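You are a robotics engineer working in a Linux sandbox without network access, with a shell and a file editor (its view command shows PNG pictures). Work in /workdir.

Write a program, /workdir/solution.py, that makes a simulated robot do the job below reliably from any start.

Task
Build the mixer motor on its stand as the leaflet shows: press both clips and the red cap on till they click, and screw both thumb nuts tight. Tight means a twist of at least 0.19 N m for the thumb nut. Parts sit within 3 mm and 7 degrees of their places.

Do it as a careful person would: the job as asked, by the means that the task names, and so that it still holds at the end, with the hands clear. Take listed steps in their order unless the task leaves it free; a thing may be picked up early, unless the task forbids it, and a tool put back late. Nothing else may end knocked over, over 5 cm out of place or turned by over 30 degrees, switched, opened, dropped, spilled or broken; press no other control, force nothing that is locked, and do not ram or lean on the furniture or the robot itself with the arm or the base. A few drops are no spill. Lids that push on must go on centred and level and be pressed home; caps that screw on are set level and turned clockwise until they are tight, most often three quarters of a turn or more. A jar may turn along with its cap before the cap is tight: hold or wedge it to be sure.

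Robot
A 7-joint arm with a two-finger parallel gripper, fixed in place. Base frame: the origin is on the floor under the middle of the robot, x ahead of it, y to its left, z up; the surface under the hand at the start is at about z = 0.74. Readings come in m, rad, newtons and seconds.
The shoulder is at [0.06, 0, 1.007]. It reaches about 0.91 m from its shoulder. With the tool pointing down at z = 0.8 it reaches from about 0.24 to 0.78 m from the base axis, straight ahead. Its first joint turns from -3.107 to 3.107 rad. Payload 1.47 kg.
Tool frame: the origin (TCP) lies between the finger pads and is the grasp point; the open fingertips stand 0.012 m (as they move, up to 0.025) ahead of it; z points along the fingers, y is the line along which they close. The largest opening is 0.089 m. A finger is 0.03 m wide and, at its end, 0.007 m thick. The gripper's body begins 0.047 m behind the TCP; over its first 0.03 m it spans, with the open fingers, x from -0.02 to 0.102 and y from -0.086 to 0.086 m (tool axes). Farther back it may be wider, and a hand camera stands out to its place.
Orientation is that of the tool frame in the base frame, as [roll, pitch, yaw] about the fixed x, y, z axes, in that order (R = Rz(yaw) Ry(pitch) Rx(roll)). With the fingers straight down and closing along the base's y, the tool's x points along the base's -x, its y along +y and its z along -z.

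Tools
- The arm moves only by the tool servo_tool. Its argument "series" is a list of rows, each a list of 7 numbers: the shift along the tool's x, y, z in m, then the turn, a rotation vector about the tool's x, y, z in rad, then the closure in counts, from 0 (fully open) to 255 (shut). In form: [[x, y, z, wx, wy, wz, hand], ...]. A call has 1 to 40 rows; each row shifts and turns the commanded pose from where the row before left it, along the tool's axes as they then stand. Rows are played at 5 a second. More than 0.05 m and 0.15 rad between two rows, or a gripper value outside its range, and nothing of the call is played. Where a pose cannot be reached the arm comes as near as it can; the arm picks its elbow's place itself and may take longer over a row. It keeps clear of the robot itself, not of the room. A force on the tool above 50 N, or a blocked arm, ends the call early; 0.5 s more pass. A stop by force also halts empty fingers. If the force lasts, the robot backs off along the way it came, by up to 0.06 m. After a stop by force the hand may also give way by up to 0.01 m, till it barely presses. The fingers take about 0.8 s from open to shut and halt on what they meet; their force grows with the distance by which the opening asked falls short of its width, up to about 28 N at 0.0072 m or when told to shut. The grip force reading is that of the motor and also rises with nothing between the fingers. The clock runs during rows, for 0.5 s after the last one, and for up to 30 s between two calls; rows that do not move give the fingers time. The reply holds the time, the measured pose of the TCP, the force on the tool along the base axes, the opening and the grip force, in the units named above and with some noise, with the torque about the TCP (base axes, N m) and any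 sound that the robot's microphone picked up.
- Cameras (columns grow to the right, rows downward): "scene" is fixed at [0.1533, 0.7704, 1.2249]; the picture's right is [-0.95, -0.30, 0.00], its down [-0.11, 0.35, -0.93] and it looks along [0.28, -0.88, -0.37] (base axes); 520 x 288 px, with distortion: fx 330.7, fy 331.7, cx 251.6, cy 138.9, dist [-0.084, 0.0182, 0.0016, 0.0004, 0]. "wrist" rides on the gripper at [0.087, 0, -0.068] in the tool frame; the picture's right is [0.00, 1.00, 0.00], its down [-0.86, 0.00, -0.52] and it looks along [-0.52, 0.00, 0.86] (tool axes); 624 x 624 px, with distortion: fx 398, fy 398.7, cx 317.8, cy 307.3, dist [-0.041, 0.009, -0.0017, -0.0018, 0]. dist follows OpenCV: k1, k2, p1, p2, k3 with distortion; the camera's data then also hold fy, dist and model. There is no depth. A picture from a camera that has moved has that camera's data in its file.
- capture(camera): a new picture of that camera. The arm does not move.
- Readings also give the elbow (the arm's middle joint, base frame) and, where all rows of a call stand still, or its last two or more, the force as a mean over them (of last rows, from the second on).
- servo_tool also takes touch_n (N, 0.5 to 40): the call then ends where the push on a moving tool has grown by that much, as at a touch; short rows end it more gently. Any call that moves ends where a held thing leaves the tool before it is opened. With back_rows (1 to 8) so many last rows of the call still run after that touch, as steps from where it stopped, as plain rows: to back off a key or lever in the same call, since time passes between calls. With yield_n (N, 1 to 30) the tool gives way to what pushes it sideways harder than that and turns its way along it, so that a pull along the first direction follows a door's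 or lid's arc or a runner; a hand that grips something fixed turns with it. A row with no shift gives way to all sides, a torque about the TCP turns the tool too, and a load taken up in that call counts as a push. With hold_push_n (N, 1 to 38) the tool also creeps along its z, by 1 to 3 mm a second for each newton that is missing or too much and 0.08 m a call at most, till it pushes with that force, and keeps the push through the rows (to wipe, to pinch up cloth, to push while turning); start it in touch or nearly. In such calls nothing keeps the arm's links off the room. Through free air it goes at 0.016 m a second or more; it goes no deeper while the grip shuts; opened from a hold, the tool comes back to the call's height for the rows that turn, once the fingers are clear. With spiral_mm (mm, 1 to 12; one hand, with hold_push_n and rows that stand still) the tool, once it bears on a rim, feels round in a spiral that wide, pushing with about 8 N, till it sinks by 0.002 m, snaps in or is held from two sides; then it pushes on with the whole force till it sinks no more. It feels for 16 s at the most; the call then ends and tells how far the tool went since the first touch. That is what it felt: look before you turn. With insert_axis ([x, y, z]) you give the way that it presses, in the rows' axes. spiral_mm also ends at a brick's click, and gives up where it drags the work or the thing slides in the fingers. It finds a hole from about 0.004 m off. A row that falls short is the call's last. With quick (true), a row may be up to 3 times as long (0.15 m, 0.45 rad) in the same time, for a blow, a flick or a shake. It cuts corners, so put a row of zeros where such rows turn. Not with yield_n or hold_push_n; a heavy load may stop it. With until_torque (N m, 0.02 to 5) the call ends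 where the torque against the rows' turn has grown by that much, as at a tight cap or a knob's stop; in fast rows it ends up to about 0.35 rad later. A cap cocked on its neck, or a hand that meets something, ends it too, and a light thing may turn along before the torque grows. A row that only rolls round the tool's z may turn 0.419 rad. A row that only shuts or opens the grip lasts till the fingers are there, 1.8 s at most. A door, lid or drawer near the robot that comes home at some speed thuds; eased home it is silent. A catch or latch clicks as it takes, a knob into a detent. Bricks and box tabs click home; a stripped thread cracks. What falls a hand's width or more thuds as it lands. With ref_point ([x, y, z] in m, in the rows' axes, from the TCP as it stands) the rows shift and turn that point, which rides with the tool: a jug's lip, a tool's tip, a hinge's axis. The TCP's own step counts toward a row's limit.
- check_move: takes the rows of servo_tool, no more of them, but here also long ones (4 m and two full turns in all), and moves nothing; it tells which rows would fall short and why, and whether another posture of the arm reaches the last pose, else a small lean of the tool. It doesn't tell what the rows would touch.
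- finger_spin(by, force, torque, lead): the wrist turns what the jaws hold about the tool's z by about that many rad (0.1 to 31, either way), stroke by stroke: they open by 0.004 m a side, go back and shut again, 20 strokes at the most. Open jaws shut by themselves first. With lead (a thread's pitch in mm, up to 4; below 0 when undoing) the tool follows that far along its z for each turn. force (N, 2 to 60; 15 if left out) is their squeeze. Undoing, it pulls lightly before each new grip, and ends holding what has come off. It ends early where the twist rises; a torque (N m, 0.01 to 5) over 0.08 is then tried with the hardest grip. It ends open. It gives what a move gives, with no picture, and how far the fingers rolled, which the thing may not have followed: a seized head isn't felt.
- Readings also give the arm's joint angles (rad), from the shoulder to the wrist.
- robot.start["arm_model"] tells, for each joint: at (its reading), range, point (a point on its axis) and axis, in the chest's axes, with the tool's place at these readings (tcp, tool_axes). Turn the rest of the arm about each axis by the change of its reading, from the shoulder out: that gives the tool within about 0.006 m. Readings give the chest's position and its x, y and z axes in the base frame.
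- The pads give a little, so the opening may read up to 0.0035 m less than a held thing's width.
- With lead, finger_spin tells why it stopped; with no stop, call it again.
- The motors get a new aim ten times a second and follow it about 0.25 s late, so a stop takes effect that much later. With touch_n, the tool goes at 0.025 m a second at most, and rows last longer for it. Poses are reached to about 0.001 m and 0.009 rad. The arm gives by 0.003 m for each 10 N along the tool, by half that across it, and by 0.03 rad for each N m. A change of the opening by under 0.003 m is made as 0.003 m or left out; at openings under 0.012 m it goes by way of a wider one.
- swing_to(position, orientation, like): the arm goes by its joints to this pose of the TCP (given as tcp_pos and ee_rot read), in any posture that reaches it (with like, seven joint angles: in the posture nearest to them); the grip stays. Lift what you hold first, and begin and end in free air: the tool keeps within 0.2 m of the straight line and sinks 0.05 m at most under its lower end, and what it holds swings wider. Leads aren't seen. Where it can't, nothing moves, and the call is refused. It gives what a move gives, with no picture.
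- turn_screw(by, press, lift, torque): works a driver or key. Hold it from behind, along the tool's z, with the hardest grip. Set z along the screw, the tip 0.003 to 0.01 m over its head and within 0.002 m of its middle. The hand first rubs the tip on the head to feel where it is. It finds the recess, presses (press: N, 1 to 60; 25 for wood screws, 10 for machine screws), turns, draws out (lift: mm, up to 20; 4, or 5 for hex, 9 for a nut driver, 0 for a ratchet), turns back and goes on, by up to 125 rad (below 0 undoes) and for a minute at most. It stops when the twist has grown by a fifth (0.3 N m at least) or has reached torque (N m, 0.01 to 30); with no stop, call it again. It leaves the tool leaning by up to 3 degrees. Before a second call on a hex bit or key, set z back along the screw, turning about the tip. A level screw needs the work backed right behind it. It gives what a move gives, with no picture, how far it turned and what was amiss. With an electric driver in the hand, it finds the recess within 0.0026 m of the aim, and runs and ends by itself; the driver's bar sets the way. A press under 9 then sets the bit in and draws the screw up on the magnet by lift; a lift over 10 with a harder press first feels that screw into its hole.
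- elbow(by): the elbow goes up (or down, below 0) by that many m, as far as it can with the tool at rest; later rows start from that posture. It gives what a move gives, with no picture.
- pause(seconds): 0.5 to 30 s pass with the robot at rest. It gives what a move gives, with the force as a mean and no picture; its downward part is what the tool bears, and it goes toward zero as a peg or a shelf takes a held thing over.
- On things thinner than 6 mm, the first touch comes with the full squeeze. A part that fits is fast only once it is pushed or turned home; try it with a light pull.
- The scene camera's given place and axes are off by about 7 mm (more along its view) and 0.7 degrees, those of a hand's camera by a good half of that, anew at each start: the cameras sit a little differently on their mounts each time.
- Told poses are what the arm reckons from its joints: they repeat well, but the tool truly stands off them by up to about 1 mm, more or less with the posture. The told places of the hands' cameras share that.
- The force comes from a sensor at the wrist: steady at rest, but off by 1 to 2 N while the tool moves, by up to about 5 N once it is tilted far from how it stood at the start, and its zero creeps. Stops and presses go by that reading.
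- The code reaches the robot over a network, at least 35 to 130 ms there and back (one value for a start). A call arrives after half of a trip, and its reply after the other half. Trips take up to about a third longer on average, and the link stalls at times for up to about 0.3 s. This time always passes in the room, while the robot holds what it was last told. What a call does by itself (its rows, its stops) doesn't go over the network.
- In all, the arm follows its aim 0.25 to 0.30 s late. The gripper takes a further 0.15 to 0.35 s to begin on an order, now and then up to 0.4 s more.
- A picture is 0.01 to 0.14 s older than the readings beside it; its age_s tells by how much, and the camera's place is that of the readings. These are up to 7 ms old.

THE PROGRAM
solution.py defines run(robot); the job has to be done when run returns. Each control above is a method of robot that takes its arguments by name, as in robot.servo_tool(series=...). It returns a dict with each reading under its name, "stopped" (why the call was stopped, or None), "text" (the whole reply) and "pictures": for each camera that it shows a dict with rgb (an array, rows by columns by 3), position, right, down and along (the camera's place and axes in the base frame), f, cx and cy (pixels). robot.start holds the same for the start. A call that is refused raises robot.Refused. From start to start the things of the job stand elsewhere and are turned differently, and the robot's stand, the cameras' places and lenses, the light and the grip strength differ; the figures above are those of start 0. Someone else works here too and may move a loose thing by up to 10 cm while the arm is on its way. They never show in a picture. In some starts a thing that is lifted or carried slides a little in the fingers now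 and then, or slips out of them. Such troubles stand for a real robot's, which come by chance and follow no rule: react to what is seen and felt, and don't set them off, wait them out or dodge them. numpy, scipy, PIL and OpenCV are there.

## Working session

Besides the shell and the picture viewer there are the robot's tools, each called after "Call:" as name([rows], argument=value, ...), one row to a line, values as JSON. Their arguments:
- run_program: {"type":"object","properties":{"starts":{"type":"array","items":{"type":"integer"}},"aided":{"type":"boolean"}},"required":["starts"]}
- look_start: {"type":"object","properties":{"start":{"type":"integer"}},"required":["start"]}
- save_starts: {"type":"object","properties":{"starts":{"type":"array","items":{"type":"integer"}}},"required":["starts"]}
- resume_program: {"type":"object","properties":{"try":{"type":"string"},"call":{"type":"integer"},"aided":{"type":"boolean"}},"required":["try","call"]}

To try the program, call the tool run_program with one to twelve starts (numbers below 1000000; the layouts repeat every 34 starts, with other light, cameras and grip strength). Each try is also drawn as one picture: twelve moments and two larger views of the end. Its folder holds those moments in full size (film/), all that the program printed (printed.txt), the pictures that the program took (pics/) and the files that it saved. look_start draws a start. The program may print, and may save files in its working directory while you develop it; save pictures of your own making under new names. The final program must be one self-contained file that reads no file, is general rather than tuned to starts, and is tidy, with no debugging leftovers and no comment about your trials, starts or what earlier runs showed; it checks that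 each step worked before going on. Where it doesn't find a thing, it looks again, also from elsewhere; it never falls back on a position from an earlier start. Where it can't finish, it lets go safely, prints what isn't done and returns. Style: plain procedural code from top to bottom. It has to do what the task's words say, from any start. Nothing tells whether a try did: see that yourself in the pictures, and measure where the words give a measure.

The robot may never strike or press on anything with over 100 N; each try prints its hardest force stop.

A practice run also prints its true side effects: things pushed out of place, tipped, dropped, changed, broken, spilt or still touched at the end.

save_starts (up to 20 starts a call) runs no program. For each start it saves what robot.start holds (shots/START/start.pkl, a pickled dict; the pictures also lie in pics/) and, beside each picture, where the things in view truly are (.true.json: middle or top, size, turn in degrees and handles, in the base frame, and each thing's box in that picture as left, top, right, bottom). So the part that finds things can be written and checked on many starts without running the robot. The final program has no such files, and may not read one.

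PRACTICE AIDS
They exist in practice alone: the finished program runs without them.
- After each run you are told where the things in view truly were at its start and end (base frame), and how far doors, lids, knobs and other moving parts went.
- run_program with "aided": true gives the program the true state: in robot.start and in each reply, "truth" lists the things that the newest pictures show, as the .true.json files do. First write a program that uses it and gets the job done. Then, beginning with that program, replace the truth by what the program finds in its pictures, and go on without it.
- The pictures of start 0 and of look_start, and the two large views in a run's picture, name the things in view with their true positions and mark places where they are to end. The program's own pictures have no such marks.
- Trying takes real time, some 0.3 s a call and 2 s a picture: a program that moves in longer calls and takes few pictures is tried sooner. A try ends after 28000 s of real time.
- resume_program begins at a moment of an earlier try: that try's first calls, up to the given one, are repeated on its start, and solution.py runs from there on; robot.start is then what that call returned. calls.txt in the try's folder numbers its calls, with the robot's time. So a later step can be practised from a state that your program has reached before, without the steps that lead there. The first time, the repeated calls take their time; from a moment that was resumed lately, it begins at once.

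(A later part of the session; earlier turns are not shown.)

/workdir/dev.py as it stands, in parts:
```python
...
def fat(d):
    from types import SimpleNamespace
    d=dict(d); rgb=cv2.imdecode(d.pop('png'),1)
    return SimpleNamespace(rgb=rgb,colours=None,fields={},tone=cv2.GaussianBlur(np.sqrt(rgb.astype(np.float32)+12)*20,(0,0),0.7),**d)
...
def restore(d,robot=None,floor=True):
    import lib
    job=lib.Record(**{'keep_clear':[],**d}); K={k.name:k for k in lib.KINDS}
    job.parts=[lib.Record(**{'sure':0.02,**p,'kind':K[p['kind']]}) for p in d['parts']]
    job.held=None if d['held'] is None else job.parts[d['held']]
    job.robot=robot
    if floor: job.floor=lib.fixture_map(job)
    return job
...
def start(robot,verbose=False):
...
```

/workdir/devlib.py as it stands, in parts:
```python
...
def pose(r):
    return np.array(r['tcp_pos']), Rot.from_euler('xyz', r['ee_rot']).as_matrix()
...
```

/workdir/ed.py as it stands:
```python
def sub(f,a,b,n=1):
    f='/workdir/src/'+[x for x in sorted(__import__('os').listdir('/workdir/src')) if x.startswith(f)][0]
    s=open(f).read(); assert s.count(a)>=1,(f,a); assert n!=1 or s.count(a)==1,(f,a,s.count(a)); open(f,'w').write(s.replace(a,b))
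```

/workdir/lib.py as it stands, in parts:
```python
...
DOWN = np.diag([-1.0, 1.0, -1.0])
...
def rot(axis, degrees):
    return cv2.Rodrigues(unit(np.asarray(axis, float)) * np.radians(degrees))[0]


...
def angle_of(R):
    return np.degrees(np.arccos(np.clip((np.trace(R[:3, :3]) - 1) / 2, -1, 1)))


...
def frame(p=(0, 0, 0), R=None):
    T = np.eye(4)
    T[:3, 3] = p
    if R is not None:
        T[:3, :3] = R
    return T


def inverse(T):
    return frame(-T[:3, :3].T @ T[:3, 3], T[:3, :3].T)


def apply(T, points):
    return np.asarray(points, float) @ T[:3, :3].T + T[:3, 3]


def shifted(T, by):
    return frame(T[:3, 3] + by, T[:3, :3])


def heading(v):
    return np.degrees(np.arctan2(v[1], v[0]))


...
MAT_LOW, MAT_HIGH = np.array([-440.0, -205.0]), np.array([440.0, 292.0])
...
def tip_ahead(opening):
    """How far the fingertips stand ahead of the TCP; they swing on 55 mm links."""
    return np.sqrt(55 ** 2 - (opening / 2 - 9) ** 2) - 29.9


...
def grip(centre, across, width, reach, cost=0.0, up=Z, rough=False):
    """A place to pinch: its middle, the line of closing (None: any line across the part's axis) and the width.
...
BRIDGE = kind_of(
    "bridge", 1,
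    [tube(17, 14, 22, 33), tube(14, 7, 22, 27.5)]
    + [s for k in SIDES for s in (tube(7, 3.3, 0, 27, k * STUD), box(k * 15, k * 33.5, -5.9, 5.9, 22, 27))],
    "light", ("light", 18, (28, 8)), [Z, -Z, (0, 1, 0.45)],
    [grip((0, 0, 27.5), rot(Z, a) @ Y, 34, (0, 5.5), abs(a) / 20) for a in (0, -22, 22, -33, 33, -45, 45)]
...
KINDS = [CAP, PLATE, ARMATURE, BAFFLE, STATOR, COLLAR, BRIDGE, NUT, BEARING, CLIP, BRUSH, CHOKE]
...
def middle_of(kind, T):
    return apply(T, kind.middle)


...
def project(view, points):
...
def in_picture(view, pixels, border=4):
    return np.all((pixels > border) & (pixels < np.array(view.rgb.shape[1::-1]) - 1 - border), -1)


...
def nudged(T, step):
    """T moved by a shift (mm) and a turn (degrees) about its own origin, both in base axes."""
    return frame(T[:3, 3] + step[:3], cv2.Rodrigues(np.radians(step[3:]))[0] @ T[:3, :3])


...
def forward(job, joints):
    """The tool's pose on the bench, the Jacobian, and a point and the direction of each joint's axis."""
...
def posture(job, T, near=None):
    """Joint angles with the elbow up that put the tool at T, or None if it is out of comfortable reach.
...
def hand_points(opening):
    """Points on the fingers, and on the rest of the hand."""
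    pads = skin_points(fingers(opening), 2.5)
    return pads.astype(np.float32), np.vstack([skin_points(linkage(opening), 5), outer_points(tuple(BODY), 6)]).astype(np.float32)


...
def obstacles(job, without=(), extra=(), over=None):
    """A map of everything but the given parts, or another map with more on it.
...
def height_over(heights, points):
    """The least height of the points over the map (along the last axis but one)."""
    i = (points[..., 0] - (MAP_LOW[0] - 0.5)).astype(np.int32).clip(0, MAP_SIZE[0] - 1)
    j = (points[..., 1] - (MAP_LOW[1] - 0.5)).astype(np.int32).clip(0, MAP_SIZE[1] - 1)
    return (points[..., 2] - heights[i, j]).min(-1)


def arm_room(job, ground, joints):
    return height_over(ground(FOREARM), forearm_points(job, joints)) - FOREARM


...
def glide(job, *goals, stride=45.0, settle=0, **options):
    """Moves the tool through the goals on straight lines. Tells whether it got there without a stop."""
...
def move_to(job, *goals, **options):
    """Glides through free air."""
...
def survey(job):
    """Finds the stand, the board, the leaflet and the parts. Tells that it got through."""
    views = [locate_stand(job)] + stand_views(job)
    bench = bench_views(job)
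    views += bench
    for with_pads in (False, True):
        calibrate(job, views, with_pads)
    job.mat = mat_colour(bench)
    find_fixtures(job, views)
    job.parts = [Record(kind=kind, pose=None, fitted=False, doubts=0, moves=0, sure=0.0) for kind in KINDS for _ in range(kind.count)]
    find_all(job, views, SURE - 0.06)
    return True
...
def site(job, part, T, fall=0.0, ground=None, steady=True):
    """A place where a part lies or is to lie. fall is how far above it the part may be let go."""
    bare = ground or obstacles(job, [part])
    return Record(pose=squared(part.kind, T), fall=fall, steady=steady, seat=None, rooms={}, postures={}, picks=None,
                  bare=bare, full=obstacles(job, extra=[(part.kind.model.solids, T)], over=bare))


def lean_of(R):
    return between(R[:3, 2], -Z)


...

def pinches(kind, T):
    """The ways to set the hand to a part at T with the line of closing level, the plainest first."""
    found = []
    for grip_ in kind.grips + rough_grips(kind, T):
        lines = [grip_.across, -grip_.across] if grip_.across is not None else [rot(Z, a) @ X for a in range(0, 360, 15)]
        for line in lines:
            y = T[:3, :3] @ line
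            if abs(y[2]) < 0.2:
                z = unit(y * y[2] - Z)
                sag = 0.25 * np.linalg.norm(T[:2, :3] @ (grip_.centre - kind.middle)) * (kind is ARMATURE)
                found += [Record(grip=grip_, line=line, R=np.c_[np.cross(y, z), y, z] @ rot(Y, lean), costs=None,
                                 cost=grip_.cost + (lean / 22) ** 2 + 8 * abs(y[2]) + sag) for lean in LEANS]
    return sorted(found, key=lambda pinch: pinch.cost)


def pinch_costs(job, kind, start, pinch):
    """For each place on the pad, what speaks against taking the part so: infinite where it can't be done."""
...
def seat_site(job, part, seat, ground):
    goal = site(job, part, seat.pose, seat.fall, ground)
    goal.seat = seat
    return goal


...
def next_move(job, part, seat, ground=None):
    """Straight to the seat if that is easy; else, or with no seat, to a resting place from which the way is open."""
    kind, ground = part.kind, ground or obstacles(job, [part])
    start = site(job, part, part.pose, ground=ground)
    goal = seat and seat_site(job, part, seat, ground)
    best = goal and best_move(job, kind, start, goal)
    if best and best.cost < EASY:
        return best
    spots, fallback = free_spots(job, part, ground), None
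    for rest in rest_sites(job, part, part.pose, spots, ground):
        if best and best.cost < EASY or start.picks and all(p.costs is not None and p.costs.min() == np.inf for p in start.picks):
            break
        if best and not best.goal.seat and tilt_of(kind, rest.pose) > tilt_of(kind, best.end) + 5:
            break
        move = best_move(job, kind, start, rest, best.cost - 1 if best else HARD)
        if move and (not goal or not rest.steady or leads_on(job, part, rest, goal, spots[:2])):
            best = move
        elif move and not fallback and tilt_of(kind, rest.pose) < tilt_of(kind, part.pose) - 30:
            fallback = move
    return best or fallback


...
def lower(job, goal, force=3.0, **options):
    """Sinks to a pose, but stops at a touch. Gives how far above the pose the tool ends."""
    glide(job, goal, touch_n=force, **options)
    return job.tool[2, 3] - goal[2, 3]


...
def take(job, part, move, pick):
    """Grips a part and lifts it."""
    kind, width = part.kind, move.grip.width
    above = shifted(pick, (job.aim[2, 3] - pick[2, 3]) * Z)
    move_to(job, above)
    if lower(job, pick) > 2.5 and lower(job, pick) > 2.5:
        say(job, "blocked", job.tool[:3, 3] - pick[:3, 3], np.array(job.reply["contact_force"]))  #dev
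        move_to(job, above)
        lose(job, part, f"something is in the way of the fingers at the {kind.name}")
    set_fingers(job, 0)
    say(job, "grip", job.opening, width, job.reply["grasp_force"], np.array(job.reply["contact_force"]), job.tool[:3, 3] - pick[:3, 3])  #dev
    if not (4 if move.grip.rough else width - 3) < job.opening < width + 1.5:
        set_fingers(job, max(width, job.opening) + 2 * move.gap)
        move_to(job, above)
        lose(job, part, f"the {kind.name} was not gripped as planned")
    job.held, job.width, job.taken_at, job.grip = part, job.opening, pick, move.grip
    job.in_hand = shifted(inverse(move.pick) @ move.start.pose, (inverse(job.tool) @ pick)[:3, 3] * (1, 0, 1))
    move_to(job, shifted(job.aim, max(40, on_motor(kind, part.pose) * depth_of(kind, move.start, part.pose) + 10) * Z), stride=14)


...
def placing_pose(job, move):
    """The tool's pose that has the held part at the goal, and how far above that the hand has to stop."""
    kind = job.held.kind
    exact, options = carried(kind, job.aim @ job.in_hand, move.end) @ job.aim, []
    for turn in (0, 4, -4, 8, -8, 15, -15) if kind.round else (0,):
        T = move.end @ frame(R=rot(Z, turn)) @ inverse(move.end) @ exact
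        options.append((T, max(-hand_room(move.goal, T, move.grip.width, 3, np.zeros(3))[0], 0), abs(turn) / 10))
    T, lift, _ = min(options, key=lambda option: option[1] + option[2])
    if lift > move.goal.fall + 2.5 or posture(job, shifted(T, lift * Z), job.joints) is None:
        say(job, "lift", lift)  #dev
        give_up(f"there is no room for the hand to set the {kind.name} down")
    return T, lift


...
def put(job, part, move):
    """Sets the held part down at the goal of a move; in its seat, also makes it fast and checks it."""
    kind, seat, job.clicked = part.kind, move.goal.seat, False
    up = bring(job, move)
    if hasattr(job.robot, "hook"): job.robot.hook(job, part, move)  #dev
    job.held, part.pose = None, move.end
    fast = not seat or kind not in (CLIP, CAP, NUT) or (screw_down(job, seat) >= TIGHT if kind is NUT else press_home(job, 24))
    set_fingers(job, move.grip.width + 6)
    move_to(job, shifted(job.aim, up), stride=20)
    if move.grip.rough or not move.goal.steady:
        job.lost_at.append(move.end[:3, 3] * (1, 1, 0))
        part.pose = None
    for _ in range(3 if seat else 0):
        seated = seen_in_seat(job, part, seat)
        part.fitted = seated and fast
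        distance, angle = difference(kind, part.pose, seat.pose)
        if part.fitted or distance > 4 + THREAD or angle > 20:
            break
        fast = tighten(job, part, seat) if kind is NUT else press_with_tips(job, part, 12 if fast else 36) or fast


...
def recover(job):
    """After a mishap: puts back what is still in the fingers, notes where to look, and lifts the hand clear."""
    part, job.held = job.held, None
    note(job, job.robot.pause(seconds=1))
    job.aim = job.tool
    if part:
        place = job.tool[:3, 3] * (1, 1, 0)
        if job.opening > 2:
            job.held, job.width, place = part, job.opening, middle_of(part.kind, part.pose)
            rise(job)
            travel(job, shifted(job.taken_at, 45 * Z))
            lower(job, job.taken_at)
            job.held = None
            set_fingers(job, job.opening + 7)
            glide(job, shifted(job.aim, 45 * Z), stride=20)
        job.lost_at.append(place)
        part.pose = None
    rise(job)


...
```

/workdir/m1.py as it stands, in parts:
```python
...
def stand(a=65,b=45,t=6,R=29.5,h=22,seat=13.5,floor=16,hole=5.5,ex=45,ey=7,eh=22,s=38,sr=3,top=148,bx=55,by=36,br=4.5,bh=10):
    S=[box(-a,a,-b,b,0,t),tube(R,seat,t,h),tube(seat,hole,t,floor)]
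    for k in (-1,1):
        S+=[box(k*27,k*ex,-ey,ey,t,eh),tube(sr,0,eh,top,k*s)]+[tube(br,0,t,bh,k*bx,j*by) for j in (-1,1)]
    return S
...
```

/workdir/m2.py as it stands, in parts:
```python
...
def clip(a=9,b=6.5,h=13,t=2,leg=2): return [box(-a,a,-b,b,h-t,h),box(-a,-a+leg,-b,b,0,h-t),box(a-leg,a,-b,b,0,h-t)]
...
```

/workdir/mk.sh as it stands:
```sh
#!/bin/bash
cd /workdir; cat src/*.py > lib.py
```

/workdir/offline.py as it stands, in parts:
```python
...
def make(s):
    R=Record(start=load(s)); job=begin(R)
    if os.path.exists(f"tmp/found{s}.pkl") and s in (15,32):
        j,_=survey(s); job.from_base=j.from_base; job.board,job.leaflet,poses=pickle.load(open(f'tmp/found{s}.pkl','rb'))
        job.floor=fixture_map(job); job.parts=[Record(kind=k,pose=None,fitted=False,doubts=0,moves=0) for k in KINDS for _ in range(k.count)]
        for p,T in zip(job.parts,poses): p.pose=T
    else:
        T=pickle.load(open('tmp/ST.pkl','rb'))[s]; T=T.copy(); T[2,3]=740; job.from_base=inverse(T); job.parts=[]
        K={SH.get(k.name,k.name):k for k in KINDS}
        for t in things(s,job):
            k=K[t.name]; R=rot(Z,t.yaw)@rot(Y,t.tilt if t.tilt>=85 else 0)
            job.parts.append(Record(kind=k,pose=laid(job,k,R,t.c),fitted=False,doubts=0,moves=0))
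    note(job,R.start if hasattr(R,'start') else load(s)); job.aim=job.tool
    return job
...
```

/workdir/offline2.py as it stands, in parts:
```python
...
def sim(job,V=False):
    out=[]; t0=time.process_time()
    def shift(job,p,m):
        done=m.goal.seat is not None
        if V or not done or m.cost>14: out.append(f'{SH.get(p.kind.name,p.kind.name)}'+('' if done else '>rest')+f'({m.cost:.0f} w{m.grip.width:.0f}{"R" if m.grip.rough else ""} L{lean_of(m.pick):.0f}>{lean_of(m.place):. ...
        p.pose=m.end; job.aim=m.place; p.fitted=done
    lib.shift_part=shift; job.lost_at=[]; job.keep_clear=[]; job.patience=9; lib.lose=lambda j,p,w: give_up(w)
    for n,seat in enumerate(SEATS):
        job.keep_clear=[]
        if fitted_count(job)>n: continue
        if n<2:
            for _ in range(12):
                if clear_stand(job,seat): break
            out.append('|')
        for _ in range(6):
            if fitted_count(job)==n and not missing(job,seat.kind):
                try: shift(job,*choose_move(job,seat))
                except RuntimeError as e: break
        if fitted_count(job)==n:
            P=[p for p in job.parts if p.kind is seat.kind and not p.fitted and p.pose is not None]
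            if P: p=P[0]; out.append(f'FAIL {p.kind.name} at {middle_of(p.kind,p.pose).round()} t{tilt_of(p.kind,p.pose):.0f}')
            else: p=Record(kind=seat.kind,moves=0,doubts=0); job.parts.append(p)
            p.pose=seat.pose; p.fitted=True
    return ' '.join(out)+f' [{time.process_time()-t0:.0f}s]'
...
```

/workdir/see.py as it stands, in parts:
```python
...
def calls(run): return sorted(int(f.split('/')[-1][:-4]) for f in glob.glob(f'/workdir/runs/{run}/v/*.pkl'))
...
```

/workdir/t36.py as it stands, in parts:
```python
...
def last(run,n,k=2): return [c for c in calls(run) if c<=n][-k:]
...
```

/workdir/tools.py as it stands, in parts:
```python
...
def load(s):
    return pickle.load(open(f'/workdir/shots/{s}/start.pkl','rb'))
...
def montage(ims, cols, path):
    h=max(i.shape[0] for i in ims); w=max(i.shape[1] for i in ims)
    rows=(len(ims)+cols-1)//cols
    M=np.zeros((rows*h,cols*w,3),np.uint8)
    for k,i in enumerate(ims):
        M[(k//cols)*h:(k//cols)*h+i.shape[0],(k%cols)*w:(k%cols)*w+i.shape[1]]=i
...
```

View /workdir/tmp/see.png

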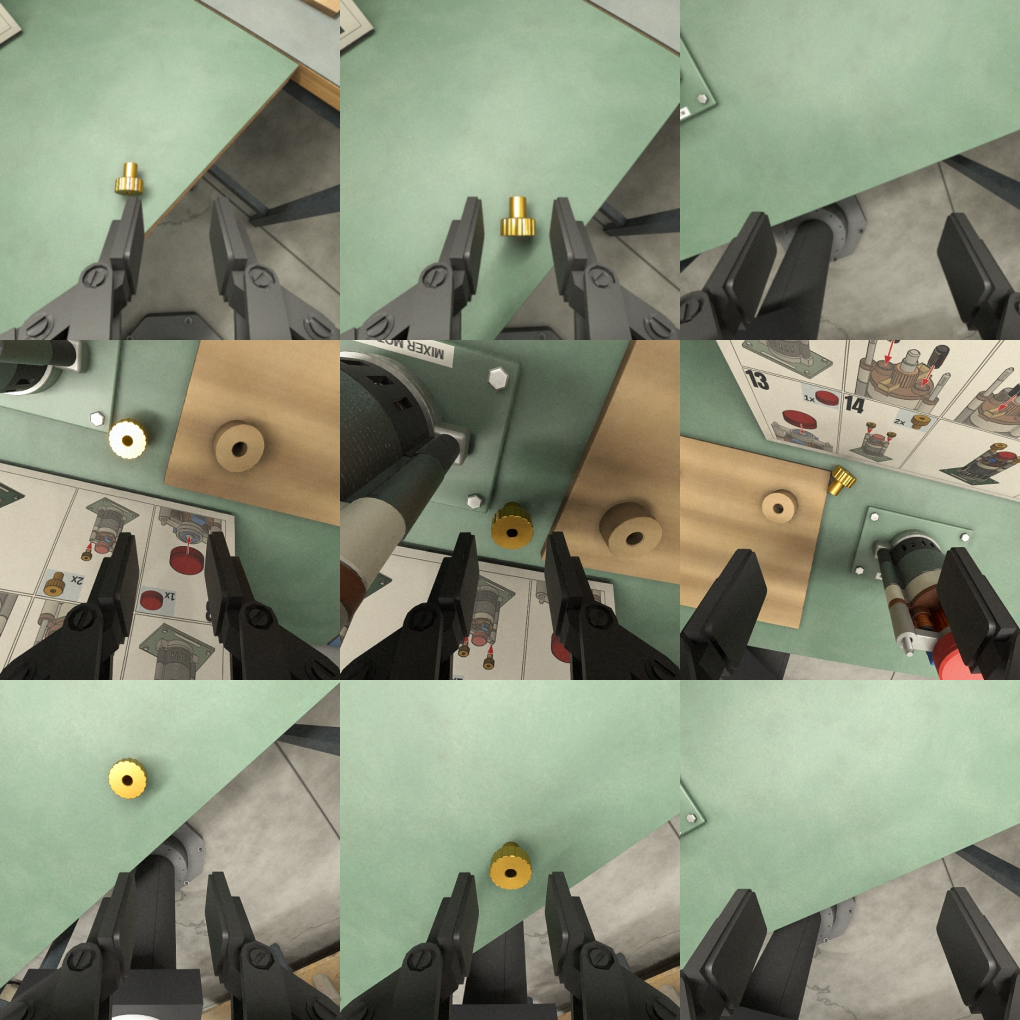

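```bash
cd /workdir && python - <<'E'
from ed import sub
sub('60','''    """Level places with room round them, within easy reach and away from the stand."""''','''    """Level places with room round them, within easy reach and away from the stand and the bench's edges."""''')
sub('60','''    worth = -np.abs(np.hypot(x - shoulder[0], y - shoulder[1]) - 500) / 100 - 3 * (np.hypot(x, y) < 140) - 0.5 * (level > 1)
''','''    worth = np.minimum(np.minimum(y - MAT_LOW[1], MAT_HIGH[0] - np.abs(x)), 160) / 20 - 3 * (np.hypot(x, y) < 140)
    worth -= np.abs(np.hypot(x - shoulder[0], y - shoulder[1]) - 500) / 100 + 0.5 * (level > 1)
''')
E
./mk.sh; cat > t45.py <<'E'
"""fragility of placing_pose; rest spots"""
from offline2 import *
import offline2, lib
def one(s):
    job=make(int(s)); out=[]; rng=np.random.default_rng(0); lib.say=lambda *a:None
    real=lib.choose_move; realm=lib.move_ahead
    def test(p,m):
        if not m: return
        job.held=p; bad=0; aim=job.aim; jj=job.joints; job.aim=m.place; job.joints=posture(job,m.place)
        for i in range(12):
            job.in_hand=nudged(inverse(m.pick)@m.start.pose,rng.normal(size=6)*(.7,.05,.5,0,.5,.2)*(i>0))
            try: placing_pose(job,m)
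            except RuntimeError: bad+=1
        job.held=None; job.aim=aim; job.joints=jj
        if bad: out.append(f'{p.kind.name[:6]}{"" if m.goal.seat else ">rest"} c{m.cost:.0f} L{lean_of(m.place):.0f} BAD{bad}')
        if not m.goal.seat: out.append(f'{p.kind.name[-5:]}{m.end[:2,3].round().astype(int).tolist()}c{m.cost:.0f}')
    def cm(job,seat):
        p,m=real(job,seat); test(p,m); return p,m
    def ma(job,p):
        m=realm(job,p); test(p,m); return m
    offline2.choose_move=cm; lib.move_ahead=ma
    r=sim(job); offline2.choose_move=real; lib.move_ahead=realm
    return f'{s}: '+' '.join(out)+(' FAIL' if 'FAIL' in r else '')
if __name__=='__main__':
    from multiprocessing import Pool
    for o in Pool(2).imap(one,sys.argv[1:] or map(str,range(34))): print(o,flush=True)
E
OMP_NUM_THREADS=1 timeout 570 python t45.py
```

```text
0: bearin c9 L0 BAD1 clip[-278, -48]c16 b nut[-281, -34]c15 b nut[-278, -48]c11
1: bearin c8 L0 BAD1 brush[186, -40]c16
2: bearin c8 L0 BAD1 brush[218, -24]c4
3: bearin c9 L0 BAD1 b nut[-254, -48]c4 b nut[-254, -48]c3
4: bearin c10 L25 BAD1 b nut[-278, -48]c1
5: bearin c8 L0 BAD1 tator[202, -72]c13
6: bearin c8 L0 BAD1 clip[-256, -42]c13 clip[-254, -48]c14 b nut[-254, -48]c4
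7: clip[-254, -48]c8 b nut[-254, -48]c16
8: bearin c10 L25 BAD6
9: brush[226, -72]c11 b nut[-278, -48]c2
10: bearin c8 L0 BAD1 clip[-255, -42]c5 clip[-254, -48]c14
11: bearin c8 L0 BAD1 brush[149, -46]c8 brush[154, -40]c16 clip[154, -40]c15
12: brush[-252, -24]c4 brush[178, -40]c18 clip[174, -45]c16
13: brush[-254, -24]c4
14: bearin c8 L0 BAD1 choke[165, -32]c5 b nut[154, -40]c3
15: bearin c8 L0 BAD2
16: bearin c12 L20 BAD1 brush[268, -26]c18 brush[274, -32]c12 bridge c5 L10 BAD1
17: bearin c9 L0 BAD1 b nut[-254, -48]c2
18: bearin c9 L0 BAD1 b nut[-284, -35]c15 b nut[-278, -48]c11
19: brush[-278, 104]c8 choke[160, -33]c11 b nut[163, -29]c15 b nut[154, -40]c11
20: b nut[-278, -48]c1
21: bearin c8 L0 BAD1 clip[-279, -42]c12 clip[-278, -48]c14 b nut[-276, -61]c17 b nut[-278, -48]c7
22: b nut[163, -29]c15 b nut[154, -40]c11
23: brush[-254, 0]c4 brush[250, -40]c22
24: bearin c10 L25 BAD1 b nut[-254, -48]c4
25: b nut[-222, -72]c1 clip[306, -72]c4 brush[154, -40]c19
26: bearin c8 L0 BAD1 choke[-268, -57]c6 brush c3 L0 BAD1 b nut[-273, -34]c15 b nut[-270, -48]c11
27: bearin c8 L0 BAD1 brush[154, -40]c3
28: choke[-278, -32]c6
29: b nut[297, -53]c14 brush[-278, -48]c21 b nut[-278, -48]c11
30: choke[-283, -57]c5 choke[-286, -48]c25 clip[151, -46]c16 clip[154, -40]c14
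31: bearin c8 L0 BAD1 choke[159, -32]c6 choke[154, -40]c16 brush[158, -33]c9 brush[154, -40]c16
32: bearin c8 L0 BAD2 choke[207, -40]c6
33: bearin c8 L0 BAD1 b nut[154, -24]c2
```

```bash
cd /workdir && python - <<'E'
from ed import sub
sub('70','''    T, lift, _ = min(options, key=lambda option: option[1] + option[2])
''','''    T, lift, _ = min(options, key=lambda option: option[1] + option[2])
    change = inverse(shifted(move.place, -move.lift * Z)) @ exact
    if lift > move.goal.fall + 2.5 and np.linalg.norm(change[:3, 3]) < 2.5 and angle_of(change) < 2.5:
        T, lift = exact, move.lift + 1
''')
sub('60','''def pinches(kind, T):
    """The ways to set the hand to a part at T with the line of closing level, the plainest first."""
''','''def pinches(kind, T, failed=()):
    """The ways to set the hand to a part at T with the line of closing level: the plainest first, such that failed last."""
''')
sub('60','''    return sorted(found, key=lambda pinch: pinch.cost)
''','''    for pinch, pick in itertools.product(found, failed):
        pinch.cost += 7 * (angle_of(pick[:3, :3].T @ pinch.R) < 12)
    return sorted(found, key=lambda pinch: pinch.cost)
''')
sub('60','''    goal = seat and seat_site(job, part, seat, ground)
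    best =''','''    start.picks = pinches(kind, start.pose, part.failed)
    goal = seat and seat_site(job, part, seat, ground)
    best =''')
sub('60','start.picks and all(p.costs','all(p.costs')
sub('50','doubts=0, moves=0, sure=0.0) for kind in KINDS for _ in range(kind.count)]','doubts=0, moves=0, sure=0.0, failed=[])\n                 for kind in KINDS for _ in range(kind.count)]')
sub('70','''    move_to(job, above)
    if lower(job, pick) > 2.5''','''    part.failed.append(pick)
    move_to(job, above)
    if lower(job, pick) > 2.5''')
sub('70','''    job.held, part.pose = None, move.end
''','''    job.held, part.pose, part.failed = None, move.end, []
''')
sub('80','''            glide(job, shifted(job.aim, 45 * Z), stride=20)
        job.lost_at.append(place)
''','''            glide(job, shifted(job.aim, 45 * Z), stride=20)
        else:
            part.failed = []
        job.lost_at.append(place)
''')
s=open('dev.py').read().replace("{'sure':0.02,","{'sure':0.02,'failed':[],"); open('dev.py','w').write(s)
s=open('offline.py').read().replace("doubts=0,moves=0)","doubts=0,moves=0,failed=[])"); open('offline.py','w').write(s)
s=open('offline2.py').read().replace("moves=0,doubts=0)","moves=0,doubts=0,failed=[])"); open('offline2.py','w').write(s)
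E
./mk.sh; ls runs/020_start11/*.pkl; cat t31.py; ls runs/020_start11/v | sort -n | tr '\n' ' ' | cut -c1-200
```

```text
runs/020_start11/cp_0.pkl
runs/020_start11/cp_1.pkl
runs/020_start11/cp_10.pkl
runs/020_start11/cp_11.pkl
runs/020_start11/cp_12.pkl
runs/020_start11/cp_2.pkl
runs/020_start11/cp_3.pkl
runs/020_start11/cp_4.pkl
runs/020_start11/cp_5.pkl
runs/020_start11/cp_6.pkl
runs/020_start11/cp_7.pkl
runs/020_start11/cp_8.pkl
runs/020_start11/cp_9.pkl
import sys,pickle,dev; from why import *; import offline
job=offline.make(int(sys.argv[1])) if sys.argv[1].isdigit() else dev.restore(pickle.load(open(sys.argv[1],'rb'))[1])
print('leaflet',job.leaflet[:3,3].round(),round(heading(job.leaflet[:3,0])),'board',job.board[:3,3].round(),round(heading(job.board[:3,0])),'shoulder',shoulder_place(job).round())
p=min([p for p in job.parts if p.kind.name==sys.argv[2] and not p.fitted and p.pose is not None],key=lambda p:np.linalg.norm(p.pose[:2,3]-np.array(sys.argv[3:5],float)))
print('axes',p.pose[:3,:3].round(2).T.tolist()); why(job,p)
print([(q.kind.name,middle_of(q.kind,q.pose).round().tolist()) for q in loose_parts(job,p.pose[:3,3])[1:4]])
3.pkl 5.pkl 7.pkl 9.pkl 11.pkl 13.pkl 15.pkl 17.pkl 19.pkl 21.pkl 25.pkl 27.pkl 35.pkl 39.pkl 44.pkl 48.pkl 52.pkl 54.pkl 62.pkl 64.pkl 71.pkl 73.pkl 76.pkl 78.pkl 85.pkl 87.pkl 92.pkl 94.pkl 97.pkl 9
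```

```bash
cd /workdir && export OMP_NUM_THREADS=1; python t31.py runs/020_start11/cp_12.pkl bridge 0 0 | cut -c1-250; cat why.py; cat > t46.py <<'E'
from see import *
import dev
job=dev.restore(pickle.load(open('runs/020_start11/cp_12.pkl','rb'))[1])
p=[p for p in job.parts if p.kind is BRIDGE][0]; print(middle_of(BRIDGE,p.pose))
best=[]
for n in calls('020_start11'):
    d=pickle.load(open(f'runs/020_start11/v/{n}.pkl','rb')); d.pop('job',None); v=dev.fat(d)
    if n>21 and in_picture(v,project(v,middle_of(BRIDGE,p.pose)),60): best.append((np.linalg.norm(v.pose[:3,3]-p.pose[:3,3]),n,v))
best.sort(key=lambda b:b[0]); print([b[1] for b in best])
H=obstacles(job)(0); im=cv2.applyColorMap(np.clip(H*3,0,255).astype(np.uint8)[700+100:700+560,420-100:420+330].T[::-1],cv2.COLORMAP_JET)
montage([cv2.resize(best[0][2].rgb,(430,430)),cv2.resize(im[...,::-1],(430,430))],2,'tmp/see.png')
E
python t46.py
```

```text
leaflet [81. 89.  6.] 2 board [-251.  -58.    1.] -1 shoulder [-233. -512.  267.]
axes [[0.96, 0.29, 0.0], [-0.29, 0.96, 0.0], [-0.0, -0.0, 1.0]]
bridge [357. 131.  16.] outward 47
(34, (0.0, 0.0, 28.0), -163)        .  .  .  .  .  j  j  j  j  j  j  j  j  .  .  .  .
(34, (0.0, 0.0, 28.0), 17)          j  j  j  j  j  j  j  j  .  .  .  .  .  .  .  .  .
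(34, (0.0, 0.0, 28.0), -141)        .  .  .  .  j  j  j  j  j  j  j  j  j  j  j  .  .
(34, (0.0, 0.0, 28.0), 39)          j  j  j  j  j  j  j  j  j  .  .  .  .  .  .  .  .
(34, (0.0, 0.0, 28.0), 175)         .  .  .  .  .  .  j  j  j  j  j  j  .  .  .  .  .
(34, (0.0, 0.0, 28.0), -5)          .  j  j  j  j  j  j  j  .  .  .  .  .  .  .  .  .
(34, (0.0, 0.0, 28.0), -130)        .  .  .  .  .  j  j  j  j  j  j  j  j  j  j  j  .
(34, (0.0, 0.0, 28.0), 50)          j  j  j  j  j  j  j  j  .  .  .  .  .  .  .  .  .
(34, (0.0, 0.0, 28.0), 164)         .  .  .  .  .  .  .  .  j  j  j  j  .  .  .  .  .
(34, (0.0, 0.0, 28.0), -16)         .  j  j  j  j  j  j  j  .  .  .  .  .  .  .  .  .
(34, (0.0, 0.0, 28.0), -118)        .  .  .  .  .  .  j  j  j  j  j  j  j  j  .  .  .
(34, (0.0, 0.0, 28.0), 62)          j  j  j  j  j  j  j  .  .  .  .  .  .  .  .  .  .
(34, (0.0, 0.0, 28.0), 152)         .  .  .  .  .  .  .  .  j  j  j  j  j  .  .  .  .
(34, (0.0, 0.0, 28.0), -28)         j  j  j  j  j  j  j  j  .  .  .  .  .  .  .  .  .
(14, (38.0, 0.0, 14.0), -133)       .  .  .  .  .  .  .  .  j  .  .  .  .  .  .  .  .
(14, (-38.0, 0.0, 14.0), -163)      .  .  .  .  .  .  .  j  j  j  j  j  j  j  .  .  .
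(14, (-38.0, 0.0, 14.0), 17)        j  j  j  j  j  j  .  .  .  .  .  .  .  .  .  .  .
(14, (38.0, 0.0, 14.0), -163)       .  .  .  j  j  j  j  j  j  .  .  .  .  .  .  .  .
(14, (38.0, 0.0, 14.0), 17)         .  .  .  .  .  .  j  j  j  j  j  .  .  .  .  .  .
(14, (38.0, 0.0, 14.0), 167)        .  .  .  .  .  .  .  j  .  .  .  .  .  .  .  .  .
(34, (0.0, 0.0, 30.0), 107)         .  .  .  .  .  j  j  j  j  j  j  j  .  .  j  j  j
(34, (0.0, 0.0, 30.0), -73)         .  j  j  j  j  j  j  j  .  .  .  .  .  .  .  .  .
[('bearing', [-6.0, -116.0, 5.0]), ('thumb nut', [-85.0, -89.0, 14.0]), ('red cap', [-287.0, 18.0, 16.0])]
"""why(job,part): per grip line and lean: '.' no room, 'b' no bite, 'j' no posture, 'a' arm room, 'u' not above, number = cost"""
import lib; from lib import *
def why(job,p,ground=None):
    start=site(job,p,p.pose,ground=ground); P=pinches(p.kind,start.pose); rows={}; real=lib.posture_cost; lib.posture_cost=lambda *a:0
    for x in P:
        c=pinch_costs(job,p.kind,start,x); lean=round(np.degrees(np.arcsin(x.R[2,0])))
        if c.min()==np.inf: t='.'
        else:
            T=frame(x.origins[c.argmin()],x.R); q=posture(job,T)
            t='j' if q is None else 'a' if arm_room(job,start.full,q)<0 else 'u' if posture(job,shifted(T,70*Z),q) is None else f'{c.min():.0f}'
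        rows.setdefault((x.grip.width,tuple(x.grip.centre.round().tolist()),round(heading(x.R[:,0]))),[]).append((lean,t))
    lib.posture_cost=real
    print(p.kind.name,middle_of(p.kind,p.pose).round(),'outward',round(heading(shoulder_way(job,p.pose[:3,3]))))
    for k,v in rows.items():
        if any(t!='.' for _,t in v): print(f'{str(k):34s}',' '.join(f'{t:>2s}' for _,t in sorted(v)))
[356.64508578 130.86586441  16.14864573]
[97, 211, 213, 62, 64, 85, 73, 71, 87, 94, 92]
```

View /workdir/tmp/see.png

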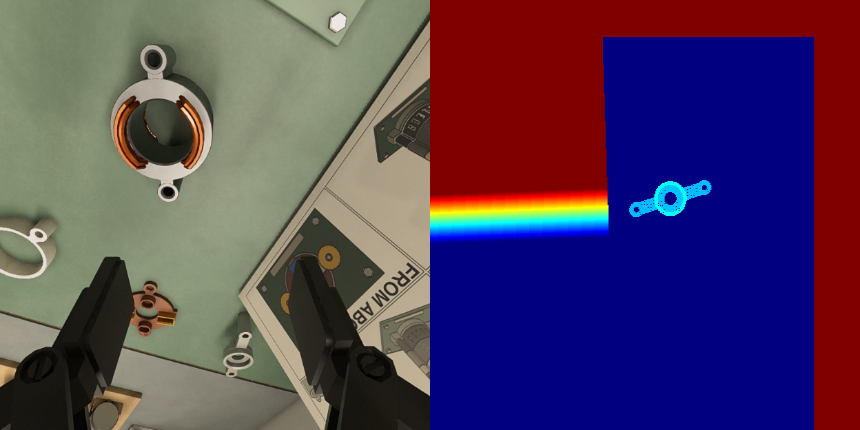

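```bash
cd /workdir && cat > t47.py <<'E'
import sys,pickle,dev; from why import *
np.set_printoptions(suppress=True,linewidth=200)
job=dev.restore(pickle.load(open('runs/020_start11/cp_12.pkl','rb'))[1])
print(job.arm.limits.round(2).tolist()); print(job.arm.points.round().tolist())
p=[p for p in job.parts if p.kind is BRIDGE][0]
def ik(T,q):
    low,high=job.arm.limits.T+[[0.1],[-0.1]]
    for _ in range(60):
        now,J,_,_=forward(job,q); e=np.r_[T[:3,3]-now[:3,3],250*cv2.Rodrigues(T[:3,:3]@now[:3,:3].T)[0][:,0]]
        if np.linalg.norm(e)<.5: return q
        s=np.linalg.solve(J.T@J+100*np.eye(7),J.T@e); q=np.clip(q+s*min(1,.5/np.abs(s).max()),low,high)
start=site(job,p,p.pose); P=pinches(p.kind,start.pose); lib.posture_cost=lambda *a:0; rng=np.random.default_rng(0); k=0
for x in P:
    c=pinch_costs(job,p.kind,start,x)
    if c.min()==np.inf: continue
    T=frame(x.origins[c.argmin()],x.R); based=inverse(job.from_base)@T
    out=based[:3,3]-245*based[:3,2]-job.arm.chest[:3,3]-job.arm.points[1]
    if np.linalg.norm(out)>775: continue
    Q=[ik(T,np.array([np.radians(heading(out)),1,rng.uniform(-1,1),1,rng.uniform(-3,3),rng.uniform(-1,1),rng.uniform(-3,3)])) for _ in range(6)]
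    Q=[q for q in Q if q is not None]; Q.sort(key=lambda q:-arm_room(job,start.full,q))
    print(x.grip.width,x.grip.centre,round(heading(x.R[:,0])),round(np.degrees(np.arcsin(x.R[2,0]))),round(c.min(),1),'wrist',round(np.linalg.norm(out)),len(Q),(Q[0].round(1),round(arm_room(job,start.full,Q[0]))) if Q else '')
E
python t47.py
```

```text
[[-3.05, 3.05], [-2.02, 2.06], [-3.05, 3.05], [-0.05, 3.16], [-3.05, 3.05], [-1.66, 3.11], [-3.05, 3.05]]
[[60.0, 0.0, 0.0], [60.0, 0.0, 0.0], [20.0, -62.0, 284.0], [62.0, -34.0, 296.0], [350.0, 167.0, 311.0], [350.0, 167.0, 311.0], [411.0, 212.0, 214.0]]
```

```bash
cd /workdir && cat > t48.py <<'E'
import sys,pickle,dev; from why import *
np.set_printoptions(suppress=True,linewidth=200)
job=dev.restore(pickle.load(open('runs/020_start11/cp_12.pkl','rb'))[1])
p=[p for p in job.parts if p.kind is BRIDGE][0]
start=site(job,p,p.pose)
for name,c,w in (('hub',(0,0,30.5),34),('leg',(-38,0,22),14)):
  for h in (47,62,70,77,85,92):
    o=''
    for lean in (30,35,40,45,50,55):
        R=rot(Z,h+180)@rot(Y,lean)@DOWN; centre=apply(p.pose,c)
        T=frame(centre-tip_ahead(w)*R[:,2]-R@np.array([-11,0,-4]),R); q=posture(job,T); q2=q is not None and posture(job,shifted(T,70*Z),q) is not None
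        pads,rest=hand_points(w+6)
        r=[height_over(start.full(m),apply(T,P)) for P,m in ((pads,1),(rest,3))]
        o+=f' | {r[0]:4.0f}{r[1]:4.0f} {"-" if q is None else "q" if not q2 else "Q"}{0 if q is None else arm_room(job,start.full,q):3.0f}'
    print(name,h,round(heading(R[:,0])),round(heading(R[:,2])),o)
E
python t48.py
```

```text
hub 47 47 47  |   11 -47 -  0 |   14 -45 -  0 |   16 -44 -  0 |   18 -39 Q117 |   16 -38 Q 95 |   13 -37 Q 72
hub 62 62 62  |    5 -24 -  0 |    8 -18 -  0 |    9 -11 -  0 |    8  -6 -  0 |    7  -3 Q102 |    6  -3 Q 95
hub 70 70 70  |    3  -7 -  0 |    4  -1 -  0 |    4   6 -  0 |    5  13 -  0 |    4  17 Q108 |    4  14 Q101
hub 77 77 77  |    2   7 -  0 |    2  15 -  0 |    2  22 -  0 |    2  25 -  0 |    1  26 -  0 |    1  24 -  0
hub 85 85 85  |   -2  26 -  0 |   -2  30 -  0 |   -2  30 -  0 |   -2  32 -  0 |   -0  30 -  0 |   -2  31 -  0
hub 92 92 92  |   -2  34 -  0 |   -2  35 -  0 |   -2  33 -  0 |   -2  35 -  0 |   -2  37 -  0 |   -2  39 -  0
leg 47 47 47  |   -8 -41 -  0 |   -7 -38 Q147 |   -8 -34 Q128 |  -13 -31 Q107 |  -16 -27 Q 87 |  -16 -27 q 63
leg 62 62 62  |   -9 -18 -  0 |   -9 -11 Q146 |  -11  -9 Q129 |  -11  -6 Q115 |  -11   1 Q108 |  -11   4 Q110
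leg 70 70 70  |  -10 -11 -  0 |  -11  -9 Q148 |  -11  -3 Q134 |  -11   3 Q122 |  -11   8 Q116 |  -11  13 Q110
leg 77 77 77  |  -10 -11 -  0 |  -11  -3 -  0 |  -11   3 Q138 |  -11  10 Q127 |  -11  15 Q120 |  -11  20 Q110
leg 85 85 85  |  -10  -2 -  0 |  -11   3 -  0 |  -11  10 -  0 |  -11  17 Q130 |  -11  23 Q122 |  -11  29 Q110
leg 92 92 92  |  -10   3 -  0 |  -11  10 -  0 |  -11  17 -  0 |  -11  24 -  0 |  -11  30 -  0 |  -11  36 Q110
```

```bash
cd /workdir && python - <<'E'
from ed import sub
sub('20','for a in (0, -22, 22, -33, 33, -45, 45)]','for a in (0, -22, 22, -33, 33, -45, 45, -53, 53, -62, 62)]')
E
./mk.sh; python t31.py runs/020_start11/cp_12.pkl bridge 0 0 | cut -c1-250 | grep -v "^(.*) *[ .j]*$"; python offline2.py -v runs/020_start11/cp_12.pkl
```

```text
leaflet [81. 89.  6.] 2 board [-251.  -58.    1.] -1 shoulder [-233. -512.  267.]
axes [[0.96, 0.29, 0.0], [-0.29, 0.96, 0.0], [-0.0, -0.0, 1.0]]
bridge [357. 131.  16.] outward 47
(34, (0.0, 0.0, 28.0), 70)          j  j  j  j  .  .  .  .  .  .  .  j  j  j  j  4  4
[('bearing', [-6.0, -116.0, 5.0]), ('thumb nut', [-85.0, -89.0, 14.0]), ('red cap', [-287.0, 18.0, 16.0])]
runs/020_start11/cp_12.pkl: bridge>rest(19 w34 L55>55) bridge(2 w34 L0>0) bearing(6 w26 L0>0) cap(1 w40 L0>0) nut(1 w25 L0>0) nut(1 w25 L0>0) [9s]
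```

```bash
cd /workdir && cp exp_main.py solution.py
```

```text
(no output)
```

Call:
run_program(starts=[134,136,137,110,107,108,109,113,130,133,125,104], aided=true)

```text
start 134: the program ran to its end; ended at 1005 s after 586 calls; force stops 0; side effects: none; picture: runs/026_start134/film.png
truly, at the start (base frame, m): motor bearing middle [0.262, 0.265, 0.744], turned -81.0 degrees; motor bearing middle [0.408, 0.214, 0.744], turned -83.0 degrees; mixer armature middle [0.359, 0.372, 0.819], turned 112.0 degrees; air baffle middle [0.434, 0.085, 0.755], turned 112.0 degrees; wound stator middle [0.61, 0.17, 0.767], turned -138.0 degrees; insulating collar middle [0.604, 0.034, 0.749], turned 52.0 degrees; brush plate middle [0.702, -0.016, 0.746], turned -71.0 degrees; motor brush middle [0.573, 0.256, 0.748], turned -81.0 degrees; copper choke middle [0.235, 0.494, 0.758], turned 12.0 degrees; motor brush middle [0.243, 0.588, 0.757], turned 12.0 degrees; copper choke middle [0.447, 0.411, 0.745], turned -114.0 degrees; bearing bridge middle [0.81, 0.19, 0.757], turned 108.0 degrees; brush clip middle [0.41, 0.283, 0.746], turned 143.0 degrees; thumb nut middle [0.136, 0.581, 0.754], turned -117.0 degrees; brush clip middle [0.341, 0.205, 0.746], turned 112.0 degrees; thumb nut middle [0.163, 0.503, 0.763], turned -88.0 degrees
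truly, at the end (base frame, m): mixer armature middle [0.481, 0.304, 0.817], turned 113.0 degrees; air baffle middle [0.48, 0.304, 0.777], turned 135.0 degrees; wound stator middle [0.481, 0.304, 0.81], turned 135.0 degrees; insulating collar middle [0.481, 0.304, 0.837], turned 135.0 degrees; brush plate middle [0.481, 0.304, 0.852], turned -45.0 degrees; motor brush middle [0.466, 0.29, 0.859], turned 135.0 degrees; bearing bridge middle [0.481, 0.304, 0.867], turned 135.0 degrees; brush clip middle [0.466, 0.289, 0.863], turned -44.0 degrees; thumb nut middle [0.508, 0.277, 0.892], turned -148.0 degrees; brush clip middle [0.495, 0.319, 0.863], turned 136.0 degrees; thumb nut middle [0.454, 0.331, 0.892], turned -123.0 degrees; bearing cap middle [0.481, 0.304, 0.885], turned -5.0 degrees; motor leaflet middle [0.636, 0.419, 0.873], turned -45.0 degrees; motor parts board middle [0.283, 0.453, 0.753], turned -45.0 degrees
                                                                                                                                                                                                                                                                                                                                                                                                                                                                                                                                                                                                                                                                                                                                                                                                                                                                                                                                                                                                                                                                                                                                                                                                                                                                                                                                                                                                                                                                                                                  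                                                                                                                                                                                                                                                                                                                                                                                                                                                                                                                                                                                                                                                                                                                                                                                                                                                                                                                                                                                                                                                                                .

start 136: the program ran to its end; ended at 1088 s after 544 calls; force stops 0; side effects: none; picture: runs/026_start136/film.png
truly, at the start (base frame, m): motor bearing middle [0.367, 0.229, 0.744], turned 9.0 degrees; motor bearing middle [0.373, 0.073, 0.744], turned 116.0 degrees; mixer armature middle [0.539, 0.228, 0.81], turned -50.0 degrees; air baffle middle [0.523, -0.403, 0.755], turned 84.0 degrees; wound stator middle [0.424, -0.182, 0.767], turned 118.0 degrees; insulating collar middle [0.421, -0.349, 0.749], turned 85.0 degrees; brush plate middle [0.693, -0.489, 0.746], turned 102.0 degrees; motor brush middle [0.436, 0.188, 0.757], turned -133.0 degrees; copper choke middle [0.427, 0.103, 0.758], turned -145.0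 degrees; motor brush middle [0.664, 0.102, 0.748], turned 82.0 degrees; copper choke middle [0.479, 0.238, 0.749], turned -103.0 degrees; bearing bridge middle [0.539, -0.496, 0.757], turned 7.0 degrees; brush clip middle [0.477, 0.213, 0.749], turned -86.0 degrees; thumb nut middle [0.404, -0.086, 0.754], turned 43.0 degrees; brush clip middle [0.572, 0.126, 0.755], turned 74.0 degrees; thumb nut middle [0.585, -0.296, 0.754], turned -134.0 degrees
truly, at the end (base frame, m): mixer armature middle [0.555, -0.174, 0.817], turned -52.0 degrees; air baffle middle [0.555, -0.175, 0.777], turned 90.0 degrees; wound stator middle [0.555, -0.175, 0.81], turned 90.0 degrees; insulating collar middle [0.555, -0.175, 0.837], turned 90.0 degrees; brush plate middle [0.555, -0.174, 0.852], turned 90.0 degrees; motor brush middle [0.576, -0.174, 0.859], turned -90.0 degrees; motor brush middle [0.535, -0.174, 0.859], turned 90.0 degrees; bearing bridge middle [0.555, -0.175, 0.867], turned 90.0 degrees; brush clip middle [0.576, -0.174, 0.863], turned -90.0 degrees; thumb nut middle [0.555, -0.137, 0.892], turned 15.0 degrees; brush clip middle [0.534, -0.174, 0.863], turned 90.0 degrees; thumb nut middle [0.555, -0.213, 0.892], turned -45.0 degrees; bearing cap middle [0.555, -0.175, 0.885], turned -58.0 degrees; motor leaflet middle [0.747, -0.203, 0.873], turned -90.0 degrees; motor parts board middle [0.52, 0.07, 0.753], turned -90.0 degrees
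                                                                                                                                                                                                                                                                                                                                                                                                                                                                                                                                                                                                                                                                                                                                                                                                                                                                                                                                                                                                                                                                                                                                                                                                                                                                                                                                                                                                                                                                                                                                                                                                                                                                                                                                                                                                                                                                                                                                                                                                                                                                                                                                                                                                                                                                                                                                                                                                                                                                                                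                                                                                                  .

start 137: the program ran to its end; ended at 975 s after 531 calls; force stops 0; side effects: none; picture: runs/026_start137/film.png
truly, at the start (base frame, m): motor bearing middle [0.281, 0.351, 0.753], turned -137.0 degrees; motor bearing middle [0.337, 0.488, 0.751], turned -42.0 degrees; mixer armature middle [0.276, 0.175, 0.81], turned -55.0 degrees; air baffle middle [0.415, 0.118, 0.755], turned -105.0 degrees; wound stator middle [0.644, 0.023, 0.767], turned 0.0 degrees; insulating collar middle [0.731, -0.112, 0.749], turned -172.0 degrees; brush plate middle [0.474, 0.005, 0.746], turned 85.0 degrees; motor brush middle [0.515, 0.033, 0.744], turned -48.0 degrees; copper choke middle [0.446, 0.465, 0.749], turned 51.0 degrees; motor brush middle [0.198, 0.456, 0.748], turned 127.0 degrees; copper choke middle [0.132, 0.333, 0.749], turned -162.0 degrees; bearing bridge middle [0.815, 0.003, 0.757], turned -99.0 degrees; brush clip middle [0.262, 0.522, 0.746], turned -46.0 degrees; thumb nut middle [0.486, 0.285, 0.754], turned -159.0 degrees; brush clip middle [0.579, 0.092, 0.746], turned -107.0 degrees; thumb nut middle [0.218, 0.404, 0.763], turned -105.0 degrees
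truly, at the end (base frame, m): mixer armature middle [0.516, 0.198, 0.817], turned -55.0 degrees; air baffle middle [0.516, 0.198, 0.777], turned -45.0 degrees; wound stator middle [0.517, 0.198, 0.81], turned -45.0 degrees; insulating collar middle [0.516, 0.198, 0.837], turned 135.0 degrees; brush plate middle [0.517, 0.198, 0.852], turned 135.0 degrees; bearing bridge middle [0.516, 0.198, 0.867], turned -45.0 degrees; brush clip middle [0.531, 0.213, 0.863], turned -45.0 degrees; thumb nut middle [0.489, 0.225, 0.892], turned 166.0 degrees; brush clip middle [0.502, 0.183, 0.863], turned -45.0 degrees; thumb nut middle [0.543, 0.171, 0.892], turned -134.0 degrees; bearing cap middle [0.516, 0.198, 0.885], turned -28.0 degrees; motor leaflet middle [0.664, 0.316, 0.873], turned -45.0 degrees; motor parts board middle [0.318, 0.347, 0.753], turned -45.0 degrees
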